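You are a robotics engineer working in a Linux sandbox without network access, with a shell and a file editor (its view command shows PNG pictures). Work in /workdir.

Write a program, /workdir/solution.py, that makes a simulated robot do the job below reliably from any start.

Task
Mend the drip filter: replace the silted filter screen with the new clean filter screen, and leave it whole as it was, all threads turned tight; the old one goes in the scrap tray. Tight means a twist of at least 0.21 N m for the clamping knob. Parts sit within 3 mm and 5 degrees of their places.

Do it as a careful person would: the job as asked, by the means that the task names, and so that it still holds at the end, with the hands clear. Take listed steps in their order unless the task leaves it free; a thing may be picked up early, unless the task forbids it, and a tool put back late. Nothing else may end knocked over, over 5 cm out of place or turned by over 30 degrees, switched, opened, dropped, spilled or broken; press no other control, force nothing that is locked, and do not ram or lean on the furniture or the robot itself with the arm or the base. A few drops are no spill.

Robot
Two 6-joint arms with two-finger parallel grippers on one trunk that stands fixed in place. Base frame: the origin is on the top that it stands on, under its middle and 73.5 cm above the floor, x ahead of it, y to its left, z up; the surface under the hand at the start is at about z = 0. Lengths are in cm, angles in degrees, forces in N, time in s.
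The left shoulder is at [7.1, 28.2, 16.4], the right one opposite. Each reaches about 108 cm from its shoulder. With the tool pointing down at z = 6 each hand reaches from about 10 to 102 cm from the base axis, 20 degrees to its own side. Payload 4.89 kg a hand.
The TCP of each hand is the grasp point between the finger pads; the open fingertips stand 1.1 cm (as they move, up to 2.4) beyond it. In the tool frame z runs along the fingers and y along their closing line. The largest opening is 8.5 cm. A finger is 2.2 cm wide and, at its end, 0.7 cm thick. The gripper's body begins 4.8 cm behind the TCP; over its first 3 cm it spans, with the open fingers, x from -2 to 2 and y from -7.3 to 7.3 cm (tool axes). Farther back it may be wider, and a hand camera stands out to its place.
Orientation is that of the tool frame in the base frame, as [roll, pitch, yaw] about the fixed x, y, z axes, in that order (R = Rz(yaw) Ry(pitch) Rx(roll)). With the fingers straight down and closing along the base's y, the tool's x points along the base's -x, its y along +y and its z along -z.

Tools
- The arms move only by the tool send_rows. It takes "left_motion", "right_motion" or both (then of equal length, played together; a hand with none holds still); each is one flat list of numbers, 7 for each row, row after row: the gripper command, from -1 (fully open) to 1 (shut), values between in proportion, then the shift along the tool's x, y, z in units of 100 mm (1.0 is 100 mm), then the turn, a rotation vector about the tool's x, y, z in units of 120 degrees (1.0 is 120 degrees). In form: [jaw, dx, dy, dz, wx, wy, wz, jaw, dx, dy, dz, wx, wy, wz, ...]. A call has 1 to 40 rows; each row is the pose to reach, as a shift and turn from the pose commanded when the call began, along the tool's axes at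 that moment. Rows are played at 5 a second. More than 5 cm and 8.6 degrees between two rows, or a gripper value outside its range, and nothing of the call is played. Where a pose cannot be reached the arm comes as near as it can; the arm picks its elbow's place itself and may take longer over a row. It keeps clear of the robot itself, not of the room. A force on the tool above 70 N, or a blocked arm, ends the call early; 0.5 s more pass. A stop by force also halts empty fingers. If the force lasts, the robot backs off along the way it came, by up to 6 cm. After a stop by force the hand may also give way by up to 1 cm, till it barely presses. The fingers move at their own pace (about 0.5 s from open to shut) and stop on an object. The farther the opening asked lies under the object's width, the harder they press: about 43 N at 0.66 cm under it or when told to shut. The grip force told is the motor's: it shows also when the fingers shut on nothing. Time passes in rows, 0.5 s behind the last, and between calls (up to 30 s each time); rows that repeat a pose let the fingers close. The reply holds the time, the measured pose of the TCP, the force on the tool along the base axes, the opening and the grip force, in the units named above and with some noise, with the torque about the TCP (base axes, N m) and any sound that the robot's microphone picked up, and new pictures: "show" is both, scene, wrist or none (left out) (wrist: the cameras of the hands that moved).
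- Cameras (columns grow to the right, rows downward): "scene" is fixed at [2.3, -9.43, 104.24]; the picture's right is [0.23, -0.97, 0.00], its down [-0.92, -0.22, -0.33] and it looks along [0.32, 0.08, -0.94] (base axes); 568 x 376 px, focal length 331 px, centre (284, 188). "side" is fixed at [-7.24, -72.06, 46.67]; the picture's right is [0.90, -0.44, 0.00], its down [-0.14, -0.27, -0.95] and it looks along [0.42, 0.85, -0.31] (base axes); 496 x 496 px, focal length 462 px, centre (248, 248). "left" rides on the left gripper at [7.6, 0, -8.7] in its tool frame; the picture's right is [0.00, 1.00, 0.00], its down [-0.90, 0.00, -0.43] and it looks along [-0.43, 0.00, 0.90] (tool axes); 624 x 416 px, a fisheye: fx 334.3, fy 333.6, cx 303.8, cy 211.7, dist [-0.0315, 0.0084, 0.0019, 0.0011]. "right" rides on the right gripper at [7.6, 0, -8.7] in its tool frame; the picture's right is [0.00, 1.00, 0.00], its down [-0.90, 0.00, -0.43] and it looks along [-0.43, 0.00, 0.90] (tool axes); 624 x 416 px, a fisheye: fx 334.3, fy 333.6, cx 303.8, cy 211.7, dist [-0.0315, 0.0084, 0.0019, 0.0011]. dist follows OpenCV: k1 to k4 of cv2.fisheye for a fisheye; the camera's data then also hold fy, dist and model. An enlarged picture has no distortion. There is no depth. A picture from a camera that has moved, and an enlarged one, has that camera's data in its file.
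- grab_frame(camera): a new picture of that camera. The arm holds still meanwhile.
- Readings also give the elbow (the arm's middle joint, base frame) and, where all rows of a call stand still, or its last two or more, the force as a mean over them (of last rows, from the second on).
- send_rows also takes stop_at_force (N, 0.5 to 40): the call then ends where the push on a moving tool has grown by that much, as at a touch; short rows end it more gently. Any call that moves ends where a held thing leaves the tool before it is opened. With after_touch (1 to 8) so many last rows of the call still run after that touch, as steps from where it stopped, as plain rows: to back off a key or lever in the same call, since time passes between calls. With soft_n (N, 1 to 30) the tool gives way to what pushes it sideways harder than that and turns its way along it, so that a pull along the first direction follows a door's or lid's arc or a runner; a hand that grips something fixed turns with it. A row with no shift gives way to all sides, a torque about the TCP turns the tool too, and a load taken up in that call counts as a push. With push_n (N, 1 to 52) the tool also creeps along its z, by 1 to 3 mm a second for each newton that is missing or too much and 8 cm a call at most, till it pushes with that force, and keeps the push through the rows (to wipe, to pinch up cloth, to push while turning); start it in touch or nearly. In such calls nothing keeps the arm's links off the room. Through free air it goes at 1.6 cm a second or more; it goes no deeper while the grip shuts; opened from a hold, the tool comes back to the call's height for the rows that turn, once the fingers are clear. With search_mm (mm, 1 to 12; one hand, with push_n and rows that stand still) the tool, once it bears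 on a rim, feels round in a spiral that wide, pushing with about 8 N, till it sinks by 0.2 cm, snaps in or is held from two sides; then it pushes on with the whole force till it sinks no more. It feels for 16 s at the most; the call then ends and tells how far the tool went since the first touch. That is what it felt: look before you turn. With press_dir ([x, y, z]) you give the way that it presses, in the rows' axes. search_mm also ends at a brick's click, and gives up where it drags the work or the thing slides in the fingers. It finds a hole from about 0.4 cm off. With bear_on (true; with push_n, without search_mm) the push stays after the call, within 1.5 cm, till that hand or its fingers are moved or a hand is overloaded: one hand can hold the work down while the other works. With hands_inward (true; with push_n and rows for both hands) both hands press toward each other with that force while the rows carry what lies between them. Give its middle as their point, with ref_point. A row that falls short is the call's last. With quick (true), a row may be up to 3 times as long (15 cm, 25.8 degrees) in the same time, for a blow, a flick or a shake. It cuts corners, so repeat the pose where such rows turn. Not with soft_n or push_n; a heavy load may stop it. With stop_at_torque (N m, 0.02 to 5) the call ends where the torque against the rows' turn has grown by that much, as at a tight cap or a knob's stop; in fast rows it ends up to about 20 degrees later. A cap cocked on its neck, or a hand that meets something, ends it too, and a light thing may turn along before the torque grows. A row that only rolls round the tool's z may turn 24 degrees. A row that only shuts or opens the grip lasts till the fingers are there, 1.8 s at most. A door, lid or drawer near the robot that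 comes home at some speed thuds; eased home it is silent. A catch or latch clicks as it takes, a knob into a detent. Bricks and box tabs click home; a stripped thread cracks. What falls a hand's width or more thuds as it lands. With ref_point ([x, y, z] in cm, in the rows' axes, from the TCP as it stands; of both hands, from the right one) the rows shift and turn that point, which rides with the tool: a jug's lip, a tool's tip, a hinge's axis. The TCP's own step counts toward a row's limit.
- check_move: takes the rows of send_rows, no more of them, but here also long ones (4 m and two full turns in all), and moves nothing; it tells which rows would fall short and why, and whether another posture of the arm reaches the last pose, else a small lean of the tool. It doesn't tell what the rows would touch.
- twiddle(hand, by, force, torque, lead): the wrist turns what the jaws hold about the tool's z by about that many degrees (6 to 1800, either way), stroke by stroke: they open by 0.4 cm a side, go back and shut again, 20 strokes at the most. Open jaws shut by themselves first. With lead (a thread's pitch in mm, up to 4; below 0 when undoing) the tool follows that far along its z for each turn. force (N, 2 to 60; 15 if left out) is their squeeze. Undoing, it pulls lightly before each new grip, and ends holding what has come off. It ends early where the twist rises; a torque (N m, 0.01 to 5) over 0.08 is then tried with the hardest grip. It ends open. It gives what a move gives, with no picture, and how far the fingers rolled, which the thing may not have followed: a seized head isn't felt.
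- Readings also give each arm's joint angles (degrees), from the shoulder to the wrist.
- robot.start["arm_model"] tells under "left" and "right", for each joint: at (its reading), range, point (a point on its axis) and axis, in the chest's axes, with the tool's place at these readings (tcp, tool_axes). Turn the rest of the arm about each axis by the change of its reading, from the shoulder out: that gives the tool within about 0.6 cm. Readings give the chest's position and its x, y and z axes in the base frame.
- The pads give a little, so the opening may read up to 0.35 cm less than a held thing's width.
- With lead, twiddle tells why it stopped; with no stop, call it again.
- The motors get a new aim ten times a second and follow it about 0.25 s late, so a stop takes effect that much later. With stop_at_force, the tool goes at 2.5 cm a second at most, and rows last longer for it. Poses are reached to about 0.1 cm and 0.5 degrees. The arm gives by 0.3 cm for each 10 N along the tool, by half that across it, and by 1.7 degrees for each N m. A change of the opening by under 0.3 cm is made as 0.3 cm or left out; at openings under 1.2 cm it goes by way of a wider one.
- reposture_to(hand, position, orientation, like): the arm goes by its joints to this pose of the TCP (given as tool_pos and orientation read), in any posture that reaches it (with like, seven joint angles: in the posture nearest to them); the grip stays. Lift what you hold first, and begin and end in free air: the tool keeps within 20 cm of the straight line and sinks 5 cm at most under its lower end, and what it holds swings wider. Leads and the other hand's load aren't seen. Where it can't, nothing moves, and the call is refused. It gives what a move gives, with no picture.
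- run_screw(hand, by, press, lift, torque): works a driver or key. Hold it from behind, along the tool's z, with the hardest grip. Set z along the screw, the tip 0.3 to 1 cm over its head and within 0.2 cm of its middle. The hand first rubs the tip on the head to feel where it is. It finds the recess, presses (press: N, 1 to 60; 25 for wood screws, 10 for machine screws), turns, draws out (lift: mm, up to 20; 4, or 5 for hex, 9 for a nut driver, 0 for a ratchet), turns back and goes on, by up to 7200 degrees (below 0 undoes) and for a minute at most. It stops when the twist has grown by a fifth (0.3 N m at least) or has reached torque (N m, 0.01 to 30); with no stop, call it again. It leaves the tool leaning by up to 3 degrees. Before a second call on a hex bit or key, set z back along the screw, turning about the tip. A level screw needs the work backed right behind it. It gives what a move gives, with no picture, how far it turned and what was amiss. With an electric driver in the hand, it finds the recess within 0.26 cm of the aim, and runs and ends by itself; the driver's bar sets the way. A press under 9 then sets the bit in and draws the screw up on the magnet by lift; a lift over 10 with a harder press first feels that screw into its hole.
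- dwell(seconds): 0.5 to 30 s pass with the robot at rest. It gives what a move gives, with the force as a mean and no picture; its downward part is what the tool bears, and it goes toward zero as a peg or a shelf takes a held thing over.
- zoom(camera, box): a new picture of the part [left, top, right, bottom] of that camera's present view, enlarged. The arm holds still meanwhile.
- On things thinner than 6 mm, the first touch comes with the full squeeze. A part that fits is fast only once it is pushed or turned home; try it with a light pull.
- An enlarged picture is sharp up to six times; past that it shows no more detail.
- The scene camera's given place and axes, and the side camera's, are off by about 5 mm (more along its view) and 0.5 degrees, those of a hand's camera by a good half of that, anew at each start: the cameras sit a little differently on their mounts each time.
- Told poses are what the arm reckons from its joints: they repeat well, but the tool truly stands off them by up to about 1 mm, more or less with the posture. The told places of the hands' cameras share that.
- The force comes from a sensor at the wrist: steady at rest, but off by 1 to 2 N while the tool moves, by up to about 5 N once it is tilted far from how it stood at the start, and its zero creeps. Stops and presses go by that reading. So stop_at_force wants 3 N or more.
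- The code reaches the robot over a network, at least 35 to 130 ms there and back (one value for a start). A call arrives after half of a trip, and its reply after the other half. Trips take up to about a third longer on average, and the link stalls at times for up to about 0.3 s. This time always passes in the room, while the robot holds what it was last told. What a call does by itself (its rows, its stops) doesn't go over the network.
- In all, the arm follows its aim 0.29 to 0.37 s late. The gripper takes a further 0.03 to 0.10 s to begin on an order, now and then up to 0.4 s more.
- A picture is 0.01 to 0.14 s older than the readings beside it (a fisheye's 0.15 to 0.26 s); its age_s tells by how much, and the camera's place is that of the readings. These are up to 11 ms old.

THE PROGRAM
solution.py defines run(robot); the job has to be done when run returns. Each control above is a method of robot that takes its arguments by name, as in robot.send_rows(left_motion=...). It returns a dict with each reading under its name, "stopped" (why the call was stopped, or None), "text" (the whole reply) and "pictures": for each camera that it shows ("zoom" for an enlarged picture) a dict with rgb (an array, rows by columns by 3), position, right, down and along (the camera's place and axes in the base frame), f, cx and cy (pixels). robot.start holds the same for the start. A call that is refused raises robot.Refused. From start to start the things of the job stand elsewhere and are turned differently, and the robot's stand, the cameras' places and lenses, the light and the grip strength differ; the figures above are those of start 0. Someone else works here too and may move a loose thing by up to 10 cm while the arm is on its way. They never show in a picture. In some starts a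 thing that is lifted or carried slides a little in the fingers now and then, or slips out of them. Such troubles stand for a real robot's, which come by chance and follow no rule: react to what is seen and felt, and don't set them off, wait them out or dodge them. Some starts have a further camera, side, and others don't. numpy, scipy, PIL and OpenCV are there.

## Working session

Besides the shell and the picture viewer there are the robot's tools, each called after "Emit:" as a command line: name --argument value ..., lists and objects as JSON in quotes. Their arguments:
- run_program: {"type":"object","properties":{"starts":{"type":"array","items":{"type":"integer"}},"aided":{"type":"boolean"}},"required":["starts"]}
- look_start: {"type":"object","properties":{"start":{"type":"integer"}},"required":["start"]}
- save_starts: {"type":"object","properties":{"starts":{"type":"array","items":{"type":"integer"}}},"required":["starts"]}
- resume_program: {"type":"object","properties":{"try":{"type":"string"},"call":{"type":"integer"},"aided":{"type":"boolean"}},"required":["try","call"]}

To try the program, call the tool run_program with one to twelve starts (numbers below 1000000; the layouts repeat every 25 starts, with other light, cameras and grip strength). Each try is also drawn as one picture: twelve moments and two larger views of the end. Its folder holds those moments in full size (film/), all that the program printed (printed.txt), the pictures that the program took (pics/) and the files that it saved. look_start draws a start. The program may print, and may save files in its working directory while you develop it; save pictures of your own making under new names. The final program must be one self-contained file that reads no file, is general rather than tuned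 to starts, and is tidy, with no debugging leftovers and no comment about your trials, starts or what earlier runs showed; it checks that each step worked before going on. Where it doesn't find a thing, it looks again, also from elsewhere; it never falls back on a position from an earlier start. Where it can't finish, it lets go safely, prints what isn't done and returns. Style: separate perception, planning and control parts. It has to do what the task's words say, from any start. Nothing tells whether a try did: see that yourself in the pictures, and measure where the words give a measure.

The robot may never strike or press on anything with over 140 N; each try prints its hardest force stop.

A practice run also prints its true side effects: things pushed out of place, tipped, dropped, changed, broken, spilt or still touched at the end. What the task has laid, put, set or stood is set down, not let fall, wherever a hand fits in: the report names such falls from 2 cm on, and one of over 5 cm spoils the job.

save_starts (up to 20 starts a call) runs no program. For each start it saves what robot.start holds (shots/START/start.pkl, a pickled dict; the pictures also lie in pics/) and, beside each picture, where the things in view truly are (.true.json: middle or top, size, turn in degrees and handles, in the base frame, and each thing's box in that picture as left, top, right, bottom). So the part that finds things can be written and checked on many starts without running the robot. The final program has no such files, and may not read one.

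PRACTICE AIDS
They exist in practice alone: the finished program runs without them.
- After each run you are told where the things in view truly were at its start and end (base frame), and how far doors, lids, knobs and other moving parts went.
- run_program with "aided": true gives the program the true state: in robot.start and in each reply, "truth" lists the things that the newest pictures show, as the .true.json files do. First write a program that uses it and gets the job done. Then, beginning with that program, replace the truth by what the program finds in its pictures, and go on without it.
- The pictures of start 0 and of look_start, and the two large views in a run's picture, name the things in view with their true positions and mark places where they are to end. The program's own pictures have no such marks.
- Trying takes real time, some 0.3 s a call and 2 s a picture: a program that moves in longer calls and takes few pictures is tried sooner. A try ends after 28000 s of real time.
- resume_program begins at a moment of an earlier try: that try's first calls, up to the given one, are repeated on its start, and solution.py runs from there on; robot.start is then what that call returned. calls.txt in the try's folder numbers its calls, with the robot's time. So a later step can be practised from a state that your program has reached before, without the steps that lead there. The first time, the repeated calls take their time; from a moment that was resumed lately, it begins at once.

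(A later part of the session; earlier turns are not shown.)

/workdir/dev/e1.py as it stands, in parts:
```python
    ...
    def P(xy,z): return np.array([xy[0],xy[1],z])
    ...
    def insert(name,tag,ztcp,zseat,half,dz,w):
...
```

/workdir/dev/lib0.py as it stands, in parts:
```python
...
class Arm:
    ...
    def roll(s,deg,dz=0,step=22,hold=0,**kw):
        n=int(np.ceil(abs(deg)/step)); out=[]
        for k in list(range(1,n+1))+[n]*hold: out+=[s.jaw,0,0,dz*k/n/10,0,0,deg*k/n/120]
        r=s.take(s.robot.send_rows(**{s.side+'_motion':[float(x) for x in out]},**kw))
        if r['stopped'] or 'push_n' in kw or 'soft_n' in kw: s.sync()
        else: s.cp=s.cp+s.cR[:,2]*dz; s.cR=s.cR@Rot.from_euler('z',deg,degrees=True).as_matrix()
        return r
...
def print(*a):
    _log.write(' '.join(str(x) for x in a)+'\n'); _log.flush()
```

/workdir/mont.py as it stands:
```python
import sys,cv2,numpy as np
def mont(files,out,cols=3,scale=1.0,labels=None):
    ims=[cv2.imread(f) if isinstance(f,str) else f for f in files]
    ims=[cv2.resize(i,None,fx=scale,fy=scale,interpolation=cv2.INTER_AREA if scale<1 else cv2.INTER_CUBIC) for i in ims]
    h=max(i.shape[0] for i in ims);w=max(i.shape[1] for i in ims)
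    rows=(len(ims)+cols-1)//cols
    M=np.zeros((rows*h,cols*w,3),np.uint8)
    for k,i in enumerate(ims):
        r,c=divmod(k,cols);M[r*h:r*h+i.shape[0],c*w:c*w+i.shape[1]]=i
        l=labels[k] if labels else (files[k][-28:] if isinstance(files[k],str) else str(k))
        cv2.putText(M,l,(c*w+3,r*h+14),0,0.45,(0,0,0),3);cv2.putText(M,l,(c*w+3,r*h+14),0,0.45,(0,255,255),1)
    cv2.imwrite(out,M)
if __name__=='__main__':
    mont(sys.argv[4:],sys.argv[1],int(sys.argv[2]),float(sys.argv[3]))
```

```bash
cd /workdir; ls runs/008_start18/*.pkl | sed 's/.*\///' | tr '\n' ' '; python3 - <<'E'
import pickle,cv2,numpy as np,glob
from mont import mont
ims=[];lab=[]
for s,tags in ((18,('hand_knob','hand_housing','hand_cone','hand_silted','hand_screen2','rod_housing','rod_cone','rod_bare','rod_for_cone','table_screen')),(2,('rod_housing','rod_cone','rod_bare','rod_for_cone','table_housing')),(13,('rod_for_knob','rod_for_housing','rod_for_screen','hand_housing2','table_cone'))):
    for t in tags:
        f=glob.glob(f'runs/008_start{s}/d*_{t}.pkl')[0]; p=pickle.load(open(f,'rb'))['pic']; ims.append(p['rgb'][:,:,::-1].copy()); lab.append(f'{s} {t}')
mont(ims,'v/a.png',5,0.55,lab)
E
```

```text
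d001_cal.pkl d002_cal.pkl d003_cal.pkl d004_cal.pkl d005_cal.pkl d006_hand_knob.pkl d007_rod_housing.pkl d008_on_housing.pkl d009_hand_housing.pkl d010_rod_cone.pkl d011_on_cone.pkl d012_hand_cone.pkl d013_rod_silted.pkl d014_on_silted.pkl d015_hand_silted.pkl d016_rod_bare.pkl d017_tray.pkl d018_table_screen.pkl d019_rod_for_screen.pkl d020_hand_screen2.pkl d021_on2_screen.pkl d022_table_cone.pkl d023_rod_for_cone.pkl d024_hand_cone2.pkl d025_on2_cone.pkl d026_table_housing.pkl d027_rod_for_housing.pkl d028_hand_housing2.pkl d029_on2_housing.pkl d030_table_knob.pkl d031_rod_for_knob.pkl d032_hand_knob2.pkl 
```

View /workdir/v/a.png

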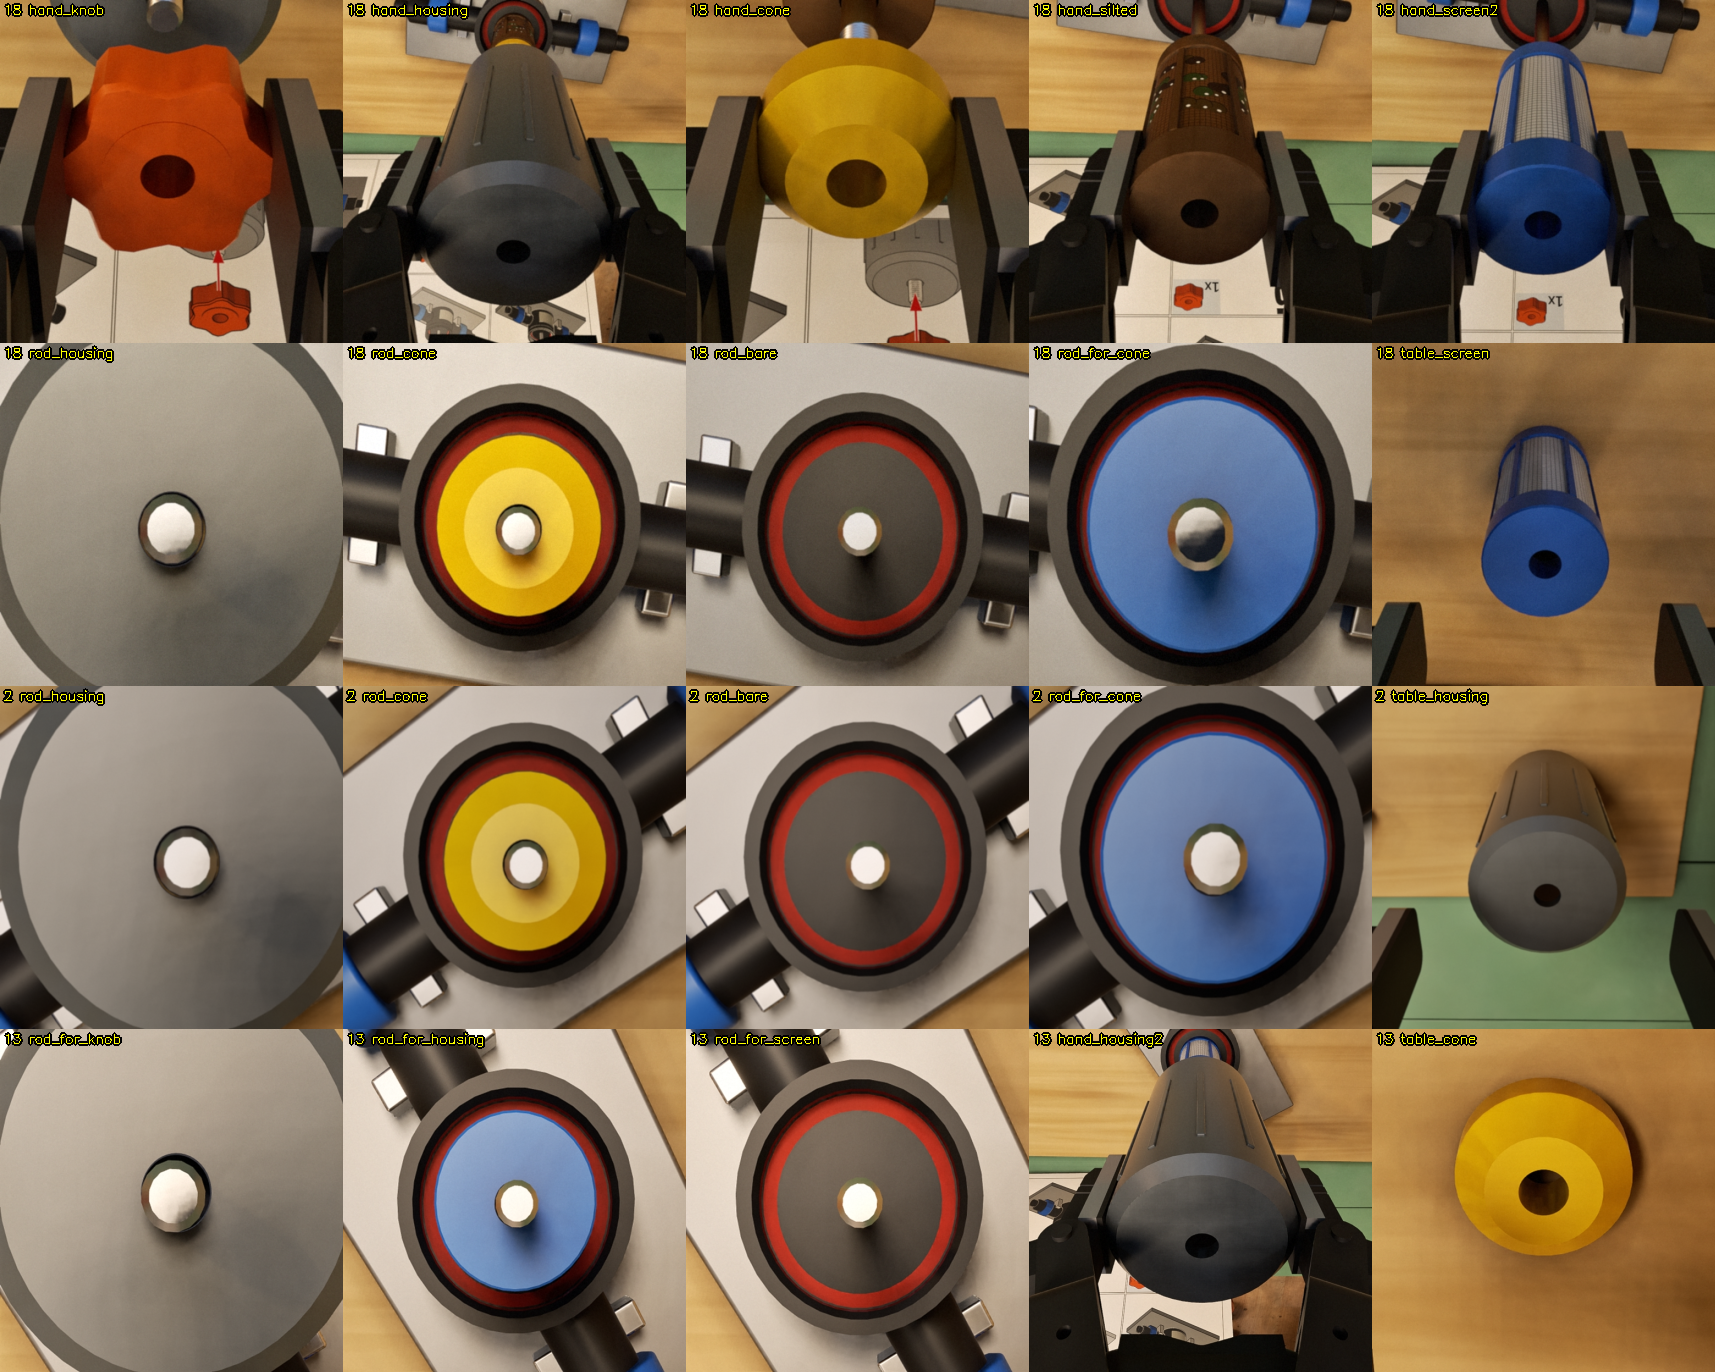

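```bash
cd /workdir; cat > dev/dims.py <<'E'
import numpy as np, cv2, pickle, glob, sys
from scipy.spatial.transform import Rotation as Rot
from scipy.optimize import least_squares
from scipy.ndimage import map_coordinates
sys.path.insert(0,'/workdir')
from mont import mont
def load(s,t,run='008'):
    return [pickle.load(open(f,'rb')) for f in sorted(glob.glob(f'/workdir/runs/{run}_start{s}/d*_{t}.pkl'))]
def cam(p,d):
    A=np.array([p['right'],p['down'],p['along']]); return p['position']+A.T@d[:3], Rot.from_rotvec(d[3:]).as_matrix()@A
def proj(p,d,X):
    C,A=cam(p,d); q=(X-C)@A.T; return np.stack([p['cx']+p['f']*q[:,0]/q[:,2],p['cy']+p['f']*q[:,1]/q[:,2]],1)
def snap(img,uv,n,w):
    o=np.arange(-w-1,w+1.01,0.5); P=(uv[:,None]+o[None,:,None]*n[:,None]).astype(np.float32)
    S=cv2.remap(img,P[...,0],P[...,1],cv2.INTER_LINEAR,borderMode=cv2.BORDER_REPLICATE)
    g=np.linalg.norm(S[:,2:]-S[:,:-2],axis=2); o=o[1:-1]
    pk=(g[:,1:-1]>=g[:,2:])&(g[:,1:-1]>g[:,:-2]); sc=np.where(pk,np.sqrt(g[:,1:-1])*np.exp(-.5*(o[1:-1]/w)**2),0)
    k=sc.argmax(1)+1; i=np.arange(len(k)); a,b,c=g[i,k-1],g[i,k],g[i,k+1]
    off=o[k]+0.5*np.clip(.5*(a-c)/np.minimum(a-2*b+c,-1e-6),-1,1)
    ins=(uv>3).all(1)&(uv[:,0]<img.shape[1]-4)&(uv[:,1]<img.shape[0]-4)
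    return uv+off[:,None]*n, np.where((sc.max(1)>0)&ins,np.minimum(b/8,1),0)
TH=np.linspace(0,2*np.pi,72,endpoint=False)
def circ(r,h,th=TH): return np.stack([r*np.cos(th),r*np.sin(th),h+0*th],1)
def hole_centre(p):
    rgb=cv2.GaussianBlur(p['rgb'],(0,0),1).astype(float); R,G,B=rgb.transpose(2,0,1)
    m=((R>1.35*G)&(R>1.6*B)&(G>0.22*R)&(R>70)&(G<0.62*R)).astype(np.uint8)
    cs,h=cv2.findContours(m,cv2.RETR_CCOMP,cv2.CHAIN_APPROX_NONE)
    big=max(range(len(cs)),key=lambda i:cv2.contourArea(cs[i]))
    c=max((cs[i] for i in range(len(cs)) if h[0][i][3]==big),key=cv2.contourArea)
    return np.array(cv2.fitEllipse(cv2.convexHull(c))[0])
def calib(D,k0,verbose=True):
    U=[hole_centre(e['pic']) for e in D]
    pri=np.array([.3,.3,.3,.006,.006,.006])
    f=lambda x:np.concatenate([proj(e['pic'],x[:6],np.array([[*x[6:8],18.3]]))[0]-u for e,u in zip(D,U)]+[x[:6]/pri*1.5])
    x=least_squares(f,np.r_[np.zeros(6),k0]).x; x=np.r_[x,0.37]
    imgs=[cv2.GaussianBlur(e['pic']['rgb'].astype(np.float32),(0,0),1) for e in D]
    for w in (8,4,3):
        T=[]
        for e,im in zip(D,imgs):
            X=circ(x[8],18.3)+[*x[6:8],0]; uv=proj(e['pic'],x[:6],X); t=np.roll(uv,-1,0)-np.roll(uv,1,0); n=np.stack([t[:,1],-t[:,0]],1); n/=np.linalg.norm(n,axis=1)[:,None]
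            T.append((n,*snap(im,uv,n,w)))
        def f(x):
            return np.concatenate([((proj(e['pic'],x[:6],circ(x[8],18.3)+[*x[6:8],0])-t)*n).sum(1)*wt for e,(n,t,wt) in zip(D,T)]+[x[:6]/pri*1.5])
        r=least_squares(f,x,loss='soft_l1'); x=r.x
    if verbose: print('cal',np.round(x[:3],3),np.round(np.degrees(x[3:6]),2),np.round(x[6:],3),k0,'rms',np.round([np.sqrt(np.mean(q**2)) for q in r.fun[:-6].reshape(len(D),-1)],2))
    return x
if __name__=='__main__':
    for s in (0,2,5,7,13,18):
        D=load(s,'cal'); k=[t for t in D[0]['truth'] if t['name']=='clamping knob'][0]['centre'][:2]; calib(D,k)
    for s in (2,15,17):
        D=pickle.load(open(f'/workdir/runs/007_start{s}/data.pkl','rb')); k=[t for t in D[0]['truth'] if t['name']=='clamping knob'][0]['centre'][:2]; calib([D[i] for i in (0,2,3,4,5,6)],k)
E
python3 dev/dims.py
```

```text
cal [ 0.08   0.002 -0.012] [ 0.79  0.53 -0.18] [39.05  14.333  0.357] [39.1, 14.5] rms [1.67 1.11 1.1  1.07 1.07]
cal [-0.098  0.151 -0.196] [ 0.09  0.18 -0.07] [28.245 11.883  0.432] [28.3, 11.9] rms [1.13 1.05 1.25 0.57 0.6 ]
cal [ 0.05  -0.182  0.413] [-0.07  0.07  0.01] [34.096 11.949  0.348] [34.2, 12.0] rms [1.35 1.16 1.15 1.03 0.87]
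cal [ 0.151 -0.102  0.104] [-0.08 -0.51 -0.01] [31.874  8.437  0.382] [31.8, 8.4] rms [1.42 1.13 1.08 1.14 0.95]
cal [ 0.04   0.167 -0.021] [0.71 0.26 0.03] [38.459  8.44   0.414] [38.4, 8.5] rms [1.62 1.29 1.27 1.04 1.24]
cal [-0.033 -0.154  0.184] [0.35 0.08 0.26] [36.804  5.525  0.434] [36.8, 5.6] rms [0.28 0.84 0.85 0.75 0.82]
cal [-0.052  0.085 -0.239] [0.32 0.34 0.03] [28.252 11.871  0.434] [28.3, 11.9] rms [0.27 0.28 0.44 0.66 0.33 0.32]
cal [ 0.309  0.379 -0.173] [ 0.33 -0.11  0.03] [31.006 22.158  0.434] [30.9, 22.2] rms [0.26 1.09 0.33 0.45 0.3  0.35]
cal [-0.266  0.268 -0.002] [-0.33 -0.6   0.13] [24.923 21.901  0.433] [24.8, 21.8] rms [0.76 1.75 0.73 0.99 0.66 0.57]
```

```bash
cd /workdir; sed -i 's/np.r_\[x,0.37\]/np.r_[x,0.434]/' dev/dims.py; python3 dev/dims.py; cat > dev/dims2.py <<'E'
from dims import *
CAL={}
for s in (2,5,13,18):
    D=load(s,'cal'); k=[t for t in D[0]['truth'] if t['name']=='clamping knob'][0]['centre'][:2]; CAL[s]=calib(D,k,False)
pickle.dump(CAL,open('/workdir/dev/cal.pkl','wb'))
# rectify onto horizontal planes, radial edge profile
def radial(e,x,z,c,rmax,sector=None):
    p=e['pic']; im=cv2.GaussianBlur(p['rgb'].astype(np.float32),(0,0),.8)
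    r=np.arange(0.1,rmax,0.01); th=TH if sector is None else np.radians(np.linspace(*sector,30))
    X=np.stack([c[0]+r[None]*np.cos(th)[:,None],c[1]+r[None]*np.sin(th)[:,None],z+0*r[None]*th[:,None]],-1)
    uv=proj(p,x[:6],X.reshape(-1,3)).reshape(len(th),-1,2).astype(np.float32)
    return r,cv2.remap(im,uv[...,0],uv[...,1],cv2.INTER_LINEAR)
def plane(e,x,z,c,half,n=500):
    p=e['pic']; g=np.linspace(-half,half,n); X=np.stack(np.broadcast_arrays(c[0]+g[:,None],c[1]+g[None],z),-1)
    uv=proj(p,x[:6],X.reshape(-1,3)).reshape(n,n,2).astype(np.float32)
    return cv2.remap(p['rgb'][:,:,::-1].copy(),uv[...,0],uv[...,1],cv2.INTER_LINEAR)
if __name__=='__main__':
    x=CAL[18];c=x[6:8]
    for tag,z,rm in (('rod_bare',17.9,.6),('rod_for_cone',17.9,.6),('rod_for_cone',14.4,2),('rod_cone',16,1.2),('rod_cone',15.2,1.8),('rod_housing',16.7,2.8),('rod_bare',6.4,3.2),('rod_bare',7.9,3.8)):
      for s in (18,2):
        x=CAL[s];c=x[6:8]
        r,S=radial(load(s,tag)[0],x,z,c,rm); g=np.linalg.norm(np.gradient(S,axis=1),axis=2).mean(0)
        print(s,tag,z,[(round(r[i],2),int(g[i])) for i in range(1,len(r)-1) if g[i]>g[i-1] and g[i]>=g[i+1] and g[i]>2.5])
    D=pickle.load(open(f'/workdir/runs/007_start2/data.pkl','rb')); x=calib([D[i] for i in (0,2,3,4,5,6)],[28.3,11.9],False)
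    im=plane(D[1],x,18.3,x[6:8],2.0,800)
    cv2.imwrite('/workdir/v/a.png',cv2.resize(im,(500,500)))
    TH0=np.radians(np.arange(-57,-57+61,2.5))
    r,S=radial(D[1],x,18.3,x[6:8],2.2,(-57,-57+58)); g=np.linalg.norm(np.gradient(S,axis=1),axis=2)
    for j in range(0,30,1): print(2*j,[(round(float(r[i]),2)) for i in range(100,len(r)-1) if g[j,i]>g[j,i-1] and g[j,i]>=g[j,i+1] and g[j,i]>6],end='; ')
E
cd dev; python3 dims2.py | sed 's/np.float64//g'
```

```text
cal [ 0.513  0.209 -0.094] [-0.    1.88 -0.96] [39.032 14.305  0.438] [39.1, 14.5] rms [0.31 0.42 0.72 0.73 0.25]
cal [-0.097  0.152 -0.197] [ 0.09  0.18 -0.07] [28.245 11.883  0.432] [28.3, 11.9] rms [1.1  1.06 1.24 0.58 0.63]
cal [ 0.277 -0.114  0.427] [-0.41  0.79  0.09] [34.052 11.931  0.434] [34.2, 12.0] rms [1.07 0.83 0.76 0.82 0.36]
cal [ 0.16  -0.146  0.122] [-0.1  -0.47 -0.02] [31.883  8.44   0.435] [31.8, 8.4] rms [0.84 0.53 0.55 0.37 0.42]
cal [ 0.053 -0.069  0.014] [ 1.54  0.33 -0.08] [38.476  8.445  0.438] [38.4, 8.5] rms [1.12 0.56 0.55 0.52 0.69]
cal [-0.033 -0.153  0.183] [0.35 0.08 0.26] [36.804  5.525  0.434] [36.8, 5.6] rms [0.28 0.85 0.85 0.77 0.82]
cal [-0.052  0.085 -0.239] [0.32 0.34 0.03] [28.252 11.871  0.434] [28.3, 11.9] rms [0.26 0.28 0.45 0.67 0.34 0.32]
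cal [ 0.309  0.379 -0.172] [ 0.32 -0.11  0.04] [31.006 22.158  0.434] [30.9, 22.2] rms [0.25 1.1  0.32 0.45 0.3  0.35]
cal [-0.269  0.265 -0.002] [-0.32 -0.61  0.14] [24.923 21.901  0.433] [24.8, 21.8] rms [0.67 1.37 0.64 0.95 0.75 0.63]
18 rod_bare 17.9 [((0.3), 56), ((0.39), 15)]
2 rod_bare 17.9 [((0.21), 16), ((0.31), 13), ((0.39), 17)]
18 rod_for_cone 17.9 [((0.14), 6), ((0.27), 29), ((0.32), 18), ((0.37), 13), ((0.42), 16)]
2 rod_for_cone 17.9 [((0.25), 19), ((0.36), 34), ((0.45), 11)]
18 rod_for_cone 14.4 [((0.13), 5), ((0.22), 4), ((0.31), 21), ((0.46), 15), ((0.59), 9), ((1.69), 8), ((1.74), 16), ((1.81), 17), ((1.95), 4)]
2 rod_for_cone 14.4 [((0.32), 16), ((0.46), 29), ((0.58), 8), ((1.75), 20), ((1.8), 29), ((1.9), 7)]
18 rod_cone 16 [((0.3), 31), ((0.45), 32), ((0.56), 2), ((1.11), 10)]
2 rod_cone 16 [((0.26), 17), ((0.4), 28), ((0.47), 8), ((0.53), 13), ((1.04), 5), ((1.17), 5)]
18 rod_cone 15.2 [((0.3), 26), ((0.4), 21), ((0.46), 29), ((1.13), 8), ((1.16), 8), ((1.73), 24)]
2 rod_cone 15.2 [((0.27), 16), ((0.37), 15), ((0.42), 28), ((0.55), 12), ((1.08), 5), ((1.21), 5), ((1.64), 11), ((1.78), 10)]
18 rod_housing 16.7 [((0.12), 2), ((0.26), 5), ((0.35), 40), ((0.41), 14), ((0.46), 21), ((0.49), 28), ((0.55), 3), ((2.09), 4), ((2.12), 3), ((2.16), 3), ((2.2), 6), ((2.22), 6), ((2.27), 4), ((2.33), 4), ((2.4), 19), ((2.48), 3), ((2.52), 2), ((2.55), 4), ((2.65), 3), ((2.71), 7), ((2.74), 8), ((2.78), 3)]
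2 rod_housing 16.7 [((0.25), 19), ((0.35), 15), ((0.41), 30), ((0.52), 10), ((0.55), 14), ((2.2), 5), ((2.23), 5), ((2.27), 8), ((2.33), 8), ((2.38), 5), ((2.42), 9), ((2.47), 4), ((2.64), 5), ((2.67), 7), ((2.72), 8)]
18 rod_bare 6.4 [((0.41), 12), ((0.58), 19), ((2.39), 8), ((2.82), 8), ((2.89), 5), ((3.11), 10)]
2 rod_bare 6.4 [((0.34), 10), ((0.51), 6), ((0.56), 7), ((0.58), 7), ((0.65), 10), ((2.29), 3), ((2.38), 2), ((2.5), 4), ((2.74), 5), ((2.81), 5), ((2.91), 4), ((3.03), 6)]
18 rod_bare 7.9 [((0.4), 13), ((0.55), 21), ((2.26), 7), ((2.62), 6), ((2.67), 8), ((2.94), 10), ((3.38), 12)]
2 rod_bare 7.9 [((0.33), 11), ((0.53), 7), ((0.55), 7), ((0.62), 10), ((2.17), 4), ((2.25), 2), ((2.27), 2), ((2.37), 4), ((2.6), 5), ((2.66), 5), ((2.76), 5), ((2.87), 6), ((3.08), 6), ((3.31), 4), ((3.51), 7)]
0 [1.75, 1.83, 2.09]; 2 [1.73, 1.81, 2.08]; 4 [1.71, 1.79, 2.08]; 6 [1.7, 1.78, 2.08]; 8 [1.68, 1.76, 2.09]; 10 [1.67, 1.75, 2.08]; 12 [1.63, 1.71, 2.08]; 14 [1.6, 1.67, 2.08]; 16 [1.56, 1.63, 2.09]; 18 [1.53, 1.6, 2.08]; 20 [1.5, 1.57, 2.08]; 22 [1.48, 1.55, 2.09]; 24 [1.46, 1.53, 2.09]; 26 [1.44, 1.51, 2.08]; 28 [1.42, 1.49, 2.09]; 30 [1.41, 1.48, 2.09]; 32 [1.41, 1.48, 2.09]; 34 [1.43, 1.5, 2.09]; 36 [1.44, 1.51, 2.09]; 38 [1.46, 1.54, 2.09]; 40 [1.49, 1.56, 2.09]; 42 [1.51, 1.59, 2.09]; 44 [1.54, 1.62, 2.09]; 46 [1.58, 1.66, 2.1]; 48 [1.62, 1.7, 2.09]; 50 [1.66, 1.74, 2.09]; 52 [1.69, 1.77, 2.09]; 54 [1.71, 1.79, 2.1]; 56 [1.72, 1.81, 2.1]; 58 [1.74, 1.83, 2.1]; 
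```

```bash
cd /workdir; mkdir -p src; cat > src/10_geometry.py <<'E'
"""Replaces the screen of a drip filter.

The filter is a stack on a threaded rod: screen, pressure cone, housing, clamping knob.
The left arm takes the stack apart, lays the silted screen in the scrap tray, builds the
stack up again round the clean screen and tightens the knob. Lengths are in cm.
"""
import itertools
from dataclasses import dataclass, field

import cv2
import numpy as np
from scipy.optimize import least_squares
from scipy.spatial.transform import Rotation

# ======================================================================================
# Geometry, and what is known of the parts
# ======================================================================================

UP = np.array([0.0, 0.0, 1.0])


class Trouble(Exception):
    """A step that did not work."""


def unit(v):
    v = np.asarray(v, float)
    return v / np.maximum(np.linalg.norm(v, axis=-1, keepdims=True), 1e-9)


def rotation(degrees_vector):
    return Rotation.from_rotvec(np.asarray(degrees_vector, float), degrees=True).as_matrix()


def rotation_vector(matrix):
    return Rotation.from_matrix(matrix).as_rotvec(degrees=True)


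def rotation_onto(a, b):
    """The least rotation that takes the direction a to the direction b."""
    normal = np.cross(a, b)
    if np.linalg.norm(normal) < 1e-9:
        return np.eye(3) if np.dot(a, b) > 0 else rotation(180 * unit(np.cross(a, [0.6, 0.8, 0.1])))
    return rotation(unit(normal) * angle_between(a, b))


def angle_between(a, b):
    return float(np.degrees(np.arccos(np.clip(np.dot(unit(a), unit(b)), -1, 1))))


def heading(degrees):
    return np.array([np.cos(np.radians(degrees)), np.sin(np.radians(degrees)), 0.0])


def heading_of(v):
    return float(np.degrees(np.arctan2(v[1], v[0])))


def at_height(point, z):
    return np.array([point[0], point[1], z], float)


def level_distance(a, b):
    return float(np.hypot(a[0] - b[0], a[1] - b[1]))


@dataclass
class Pose:
    p: np.ndarray
    R: np.ndarray = field(default_factory=lambda: np.eye(3))

    def __matmul__(self, other):
        return Pose(self.p + self.R @ other.p, self.R @ other.R)

    def inverse(self):
        return Pose(-self.R.T @ self.p, self.R.T)

    def apply(self, points):
        return np.asarray(points, float) @ self.R.T + self.p

    def shifted(self, shift):
        return Pose(self.p + np.asarray(shift, float), self.R)

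    def turned(self, matrix, about):
        return Pose(about + matrix @ (self.p - about), matrix @ self.R)

    def toward(self, other, share):
        turn = rotation_vector(self.R.T @ other.R)
        return Pose(self.p + share * (other.p - self.p), self.R @ rotation(share * turn))

    @property
    def axis(self):
        return self.R[:, 2]

    @property
    def tilt(self):
        return angle_between(self.axis, UP)


@dataclass(eq=False)
class Shape:
    """A round part. Its frame stands at the middle of its underside, z along its axis."""
    name: str
    colour: str
    profile: tuple      # its outside, as (radius, height) from the bottom up
    rims: tuple         # circular edges that show in pictures, as (radius, height)
    bore: float = 0.0
    lobes: float = 0.0  # relative depth of six lobes round the outside

    @property
    def height(self):
        return self.profile[-1][1]

    @property
    def radius(self):
        return max(r for r, _ in self.profile)

    def middle(self, pose):
        return pose.apply([0, 0, self.height / 2])

    def top(self, pose):
        return pose.apply([0, 0, self.height])

    def posed(self, middle, axis, spin=0.0):
        R = rotation_onto(UP, unit(axis)) @ rotation(spin * UP)
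        return Pose(np.asarray(middle, float) - R[:, 2] * self.height / 2, R)

    def ring(self, radius, height, angles):
        r = radius * (1 + self.lobes * np.cos(6 * angles) * (radius > self.radius / 1.5))
        return np.stack([r * np.cos(angles), r * np.sin(angles), np.full_like(angles, height)], axis=1)

    def outline(self, count=24):
        angles = np.linspace(0, 2 * np.pi, count, endpoint=False)
        return np.concatenate([self.ring(r, h, angles) for r, h in self.profile])

    def edges(self, count=72):
        """Points on the rims, and the rims' directions there."""
        angles = (np.arange(count) + 0.5) * 2 * np.pi / count
        points = np.concatenate([self.ring(r, h, angles) for r, h in self.rims])
        ahead = np.concatenate([self.ring(r, h, angles + 0.01) for r, h in self.rims])
        return points, unit(ahead - points)

    def contains(self, points, skin=0.015):
        r, h = np.hypot(points[..., 0], points[..., 1]), points[..., 2]
        wall = np.interp(h, [h for _, h in self.profile], [r for r, _ in self.profile])
        if self.lobes:
            wall = wall * (1 + self.lobes * np.cos(6 * np.arctan2(points[..., 1], points[..., 0])))
        return (h > skin) & (h < self.height - skin) & (r < wall - skin) & (r > self.bore + skin)


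#SHAPES
E
cat > src/20_vision.py <<'E'
# ======================================================================================
# Perception: cameras and the fitting of shapes to edges
# ======================================================================================


def camera_pose(picture):
    axes = np.array([picture["right"], picture["down"], picture["along"]], float).T
    return Pose(np.array(picture["position"], float), Rotation.from_matrix(axes).as_matrix())


class View:
    """A picture with its camera. `mount` is the true camera's pose in the told one's frame."""

    def __init__(self, picture, mount=None):
        self.rgb = picture["rgb"]
        self.told = camera_pose(picture)
        self.pose = self.told if mount is None else self.told @ mount
        self.focal = np.array([picture["f"], picture.get("fy", picture["f"])], float)
        self.centre = np.array([picture["cx"], picture["cy"]], float)
        self.dist = np.array(picture["dist"], float) if picture.get("model") == "fisheye" else None
        self.size = np.array(self.rgb.shape[1::-1])
        self.smooth = cv2.GaussianBlur(self.rgb.astype(np.float32), (0, 0), 1.0)
        self._tensors = {}

    def _bend(self, angle):
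        return angle * (1 + sum(k * angle ** (2 * i + 2) for i, k in enumerate(self.dist)))

    def project(self, points, pose=None):
        pose = pose or self.pose
        q = (np.asarray(points, float) - pose.p) @ pose.R
        if self.dist is None:
            flat = q[..., :2] / np.maximum(q[..., 2:], 0.1)
        else:
            r = np.maximum(np.linalg.norm(q[..., :2], axis=-1, keepdims=True), 1e-9)
            flat = q[..., :2] / r * self._bend(np.minimum(np.arctan2(r, q[..., 2:]), 1.5))
        return self.centre + self.focal * flat

    def rays(self, pixels):
        flat = (np.asarray(pixels, float) - self.centre) / self.focal
        r = np.maximum(np.linalg.norm(flat, axis=-1, keepdims=True), 1e-9)
        if self.dist is None:
            angle = np.arctan(r)
        else:
            table = np.linspace(0, 1.5, 600)
            angle = np.interp(r, self._bend(table), table)
        return np.concatenate([flat / r * np.sin(angle), np.cos(angle)], axis=-1) @ self.pose.R.T

    def on_level(self, pixels, z):
        rays = self.rays(pixels)
        return self.pose.p + rays * (z - self.pose.p[2]) / np.minimum(rays[..., 2:], -1e-3)

    def shows(self, pixels, margin=3):
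        return np.all((pixels >= margin) & (pixels < self.size - margin), axis=-1)

    def scale_at(self, point):
        """Pixels per cm at a point."""
        return self.focal[0] / np.linalg.norm(point - self.pose.p)

    def edge_tensor(self, blur):
        """The direction of the colour gradient as (cos 2a, sin 2a), fading where it is faint."""
        if blur not in self._tensors:
            dx, dy = (cv2.Scharr(self.smooth, cv2.CV_32F, *order) / 32 for order in ((1, 0), (0, 1)))
            xx, yy, xy = (cv2.GaussianBlur((a * b).sum(axis=2), (0, 0), blur)
                          for a, b in ((dx, dx), (dy, dy), (dx, dy)))
            self._tensors[blur] = np.dstack([xx - yy, 2 * xy]) / (xx + yy + FAINT_EDGE / blur)[..., None]
        return self._tensors[blur]


FAINT_EDGE = 10.0


def sample(image, pixels):
    pixels = np.asarray(pixels, np.float32)
    grid = pixels.reshape(len(pixels), -1, 2)
    values = cv2.remap(image, grid[..., 0], grid[..., 1], cv2.INTER_LINEAR, borderMode=cv2.BORDER_CONSTANT)
    return values.reshape(pixels.shape[:-1] + image.shape[2:])


def unhidden(points, eye, solids):
    """Which points the eye sees past the solids, given as (shape, pose)."""
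    steps = np.geomspace(0.05, 11.0, 28)
    along = points[:, None] + steps[None, :, None] * unit(eye - points)[:, None]
    seen = np.ones(len(points), bool)
    for shape, pose in solids:
        seen &= ~shape.contains(pose.inverse().apply(along)).any(axis=1)
    return seen


def seen_edges(view, shape, pose, others=()):
    """The shape's edge points that show in a view: in its frame, as pixels, and their normals."""
    local, directions = shape.edges()
    points = pose.apply(local)
    pixels = view.project(points)
    keep = view.shows(pixels) & unhidden(points, view.pose.p, [(shape, pose), *others])
    along = unit(view.project(pose.apply(local + 0.01 * directions)) - pixels)
    return local[keep], pixels[keep], np.stack([along[keep, 1], -along[keep, 0]], axis=1)


def edge_agreement(view, pixels, normals, blur):
    """For each pixel: near 1 on an edge that runs as expected, 0 on none, -1 on one across."""
    expected = np.stack([normals[:, 0] ** 2 - normals[:, 1] ** 2, 2 * normals[:, 0] * normals[:, 1]], axis=1)
    return (sample(view.edge_tensor(blur), pixels) * expected).sum(axis=-1)


def snap_to_edges(view, pixels, normals, reach):
    """The edges found along the normals, and how far to trust each."""
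    offsets = np.arange(-reach - 1, reach + 1.01, 0.5)
    colours = sample(view.smooth, pixels[:, None] + offsets[None, :, None] * normals[:, None])
    slope = np.linalg.norm(colours[:, 2:] - colours[:, :-2], axis=2)
    offsets = offsets[2:-2]
    before, here, after = slope[:, :-2], slope[:, 1:-1], slope[:, 2:]
    merit = np.sqrt(here) * np.exp(-0.5 * (offsets / reach) ** 2) * ((here > before) & (here >= after))
    pick = (np.arange(len(pixels)), merit.argmax(axis=1))
    bend = np.minimum(before[pick] - 2 * here[pick] + after[pick], -1e-6)
    offset = offsets[pick[1]] + 0.25 * np.clip((before[pick] - after[pick]) / bend, -1, 1)
    found = pixels + offset[:, None] * normals
    trust = np.minimum(here[pick] / 8, 1) * (merit[pick] > 0)
    return found, trust * np.clip(edge_agreement(view, found, normals, 1.0) * 2, 0, 1)


@dataclass
class Fit:
    pose: Pose
    score: float  # the share of the expected edges that lie where the pose puts them


def nudged(shape, pose, change):
    """The pose after a shift and a turn about the shape's middle, both along the base axes."""
    return pose.turned(rotation(change[3:]), shape.middle(pose)).shifted(change[:3])


def fit_score(views, shape, pose, others=()):
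    hits = []
    for view in views:
        _, pixels, normals = seen_edges(view, shape, pose, others)
        if len(pixels) < 30:
            return 0.0
        found, trust = snap_to_edges(view, pixels, normals, 4)
        slack = max(1.2, 0.025 * view.scale_at(shape.middle(pose)))
        hits.append(trust * np.exp(-0.5 * (np.linalg.norm(found - pixels, axis=1) / slack) ** 2))
    return float(np.concatenate(hits).mean())


def refine(views, shape, pose, freedom, others=(), reaches=(10, 6, 4, 3)):
    """Draws a pose onto the edges. `freedom` holds how far each of its six numbers may be off."""
    freedom = np.asarray(freedom, float)
    first, change = pose, np.zeros(6)
    for reach in reaches:
        terms = []
        for view in views:
            local, pixels, normals = seen_edges(view, shape, pose, others)
            if len(local) < 30:
                return Fit(pose, 0.0)
            terms.append((view, local, normals, *snap_to_edges(view, pixels, normals, reach)))

        def misfit(scaled):
            trial = nudged(shape, first, scaled * freedom)
            gaps = [((view.project(trial.apply(local)) - found) * normals).sum(axis=1) * trust
                    for view, local, normals, found, trust in terms]
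            gaps = np.concatenate(gaps) / (reach / 4)
            return np.concatenate([np.sign(gaps) * np.sqrt(np.log1p(gaps ** 2)), 2 * scaled])

        change = least_squares(misfit, change, max_nfev=8, diff_step=None).x
        pose = nudged(shape, first, change * freedom)
    return Fit(pose, fit_score(views, shape, pose, others))


def slide_over(view, shape, pose, shifts, others=(), keep=2):
    """Tries the pose at many small shifts; returns the best distinct ones as (agreement, pose)."""
    _, pixels, normals = seen_edges(view, shape, pose, others)
    if len(pixels) < 30:
        return []
    points = pose.apply(seen_edges(view, shape, pose, others)[0])
    moved = view.project(points[None] + shifts[:, None])
    merit = edge_agreement(view, moved, normals, 3.0).mean(axis=1)
    best = []
    for _ in range(keep):
        i = int(merit.argmax())
        best.append((float(merit[i]), pose.shifted(shifts[i])))
        merit[np.linalg.norm(shifts - shifts[i], axis=1) < 0.25] = -1
    return best


def shift_grid(first, second, half, step):
    steps = np.arange(-half, half + step / 2, step)
    return np.array([a * np.asarray(first) + b * np.asarray(second) for a in steps for b in steps])


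def best_fit(views, shape, guesses, shifts, freedom, others=(), tries=3):
    """The best fit near any of the guesses."""
    starts = [start for guess in guesses for start in slide_over(views[0], shape, guess, shifts, others)]
    starts.sort(key=lambda start: -start[0])
    fits = [refine(views, shape, pose, freedom, others) for _, pose in starts[:tries]]
    return max(fits, key=lambda fit: fit.score, default=Fit(guesses[0], 0.0))


E
cat > dev/shapes0.py <<'E'
KNOB = Shape("clamping knob", "orange", ((1.58,0),(1.66,0.12),(1.66,1.48),(1.58,1.6)), ((0.434,1.6),(1.58,1.6),(1.66,1.48),(1.66,0.12)), 0.434, 0.107)
CONE = Shape("pressure cone", "yellow", ((1.72,0),(1.72,0.8),(1.11,1.6)), ((0.46,1.6),(1.11,1.6),(1.72,0.8),(1.72,0)), 0.46)
NEW = Shape("clean filter screen","blue",((1.8,0),(1.8,7.95),(1.75,8)),((0.46,8),(1.8,7.95),(1.8,7.0),(1.8,0)),0.46)
HOUSING = Shape("filter housing","grey",((2.75,0),(2.75,9.9),(2.3,10.3)),((0.46,10.3),(2.3,10.3),(2.75,9.9),(2.75,0)),0.46)
E
cat > dev/dims3.py <<'E'
import sys,pickle,glob
for f in ('src/10_geometry.py','src/20_vision.py','dev/shapes0.py'): exec(open('/workdir/'+f).read())
sys.path.insert(0,'/workdir'); from mont import mont
from dims import load
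CAL=pickle.load(open('/workdir/dev/cal.pkl','rb'))
def mount(x): return Pose(x[:3],Rotation.from_rotvec(x[3:6]).as_matrix().T)
def draw(v,shape,pose,others=()):
    im=v.rgb[:,:,::-1].copy()
    for u in seen_edges(v,shape,pose,others)[1]: cv2.circle(im,tuple(np.round(u*8).astype(int)),12,(0,255,0),-1,cv2.LINE_AA,3)
    return im
if __name__=='__main__':
  ims=[]
  for shape,tags in ((KNOB,('cal','table_knob','hand_knob','hand_knob2')),(CONE,('table_cone','hand_cone','on_cone')),(NEW,('table_screen','hand_screen2')),(HOUSING,('table_housing','hand_housing','hand_housing2'))):
    items=[]
    for s in (18,2):
        for t in tags:
            for e in load(s,t)[:2]:
                v=View(e['pic'],mount(CAL[s])); T=[q for q in e['truth'] if q['name']==shape.name][0]
                g=shape.posed(T['centre'],UP,T['yaw'])
                f=best_fit([v],shape,[g],shift_grid([1,0,0],[0,1,0],.4,.05),[.3,.3,.02,.2,.2,3])
                if f.score>0.2: items.append([v,f.pose,g])
    n=len(shape.rims)
    for it in range(5):
        reach=(10,8,6,4,3)[it]; terms=[]
        ang=(np.arange(72)+.5)*2*np.pi/72
        for v,pose,g in items:
            local,_=shape.edges(); l,px,nr=seen_edges(v,shape,pose); idx=[np.abs(local-q).sum(1).argmin() for q in l]
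            terms.append((idx,nr,*snap_to_edges(v,px,nr,reach)))
        r0=np.array(shape.rims); free=np.array([[1,0 if h in(shape.height,0) else 1] for r,h in shape.rims])
        def mk(x): return Shape(shape.name,'',shape.profile,tuple(map(tuple,r0+free*x[:2*n].reshape(n,2))),shape.bore,shape.lobes)
        def f(x):
            sh=mk(x); local,_=sh.edges(); out=[x[:2*n]*3]
            for k,((v,pose,g),(idx,nr,fd,tr)) in enumerate(zip(items,terms)):
                c=x[2*n+6*k:2*n+6*k+6]; p=nudged(shape,pose,c)
                out+=[((v.project(p.apply(local[idx]))-fd)*nr).sum(1)*tr,[(p.p[2]-g.p[2])*100],p.axis[:2]*57*10,[c[5]*.1]]
            return np.concatenate(out)
        x=least_squares(f,np.zeros(2*n+6*len(items)),loss='cauchy',f_scale=reach/3,max_nfev=15).x
        new=mk(x)
        for k,itm in enumerate(items): itm[1]=nudged(shape,itm[1],x[2*n+6*k:2*n+6*k+6])
        mp=dict(zip(shape.rims,new.rims)); shape.profile=tuple(mp.get(q,q) for q in shape.profile); shape.rims=new.rims; shape.bore=new.rims[0][0]
    print(shape.name,np.round(shape.rims,3).tolist(),[round(fit_score([v],shape,p),2) for v,p,g in items])
    ims+=[draw(v,shape,p) for v,p,g in (items[0],items[len(items)//2-1])]
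  mont(ims,'/workdir/v/a.png',4,0.7)
E
cd dev; time python3 dims3.py
```

```text
clamping knob [[0.432, 1.6], [1.622, 1.6], [1.623, 1.593], [1.704, 0.379]] [0.84, 0.92, 0.86, 0.76, 0.77, 0.86, 0.88, 0.87, 0.75, 0.74]
pressure cone [[0.463, 1.6], [1.102, 1.6], [1.703, 0.896], [1.703, 0.0]] [0.94, 0.86, 0.75, 0.93, 0.86, 0.78]
clean filter screen [[0.459, 8.0], [1.799, 7.939], [1.794, 6.835], [1.788, 0.0]] [0.93, 0.82, 0.92, 0.77]
filter housing [[0.473, 10.3], [2.408, 10.3], [2.812, 9.891], [2.796, 0.0]] [0.8, 0.61, 0.64, 0.78, 0.62]
real	0m7.390s
user	0m12.185s
sys	0m0.220s
```

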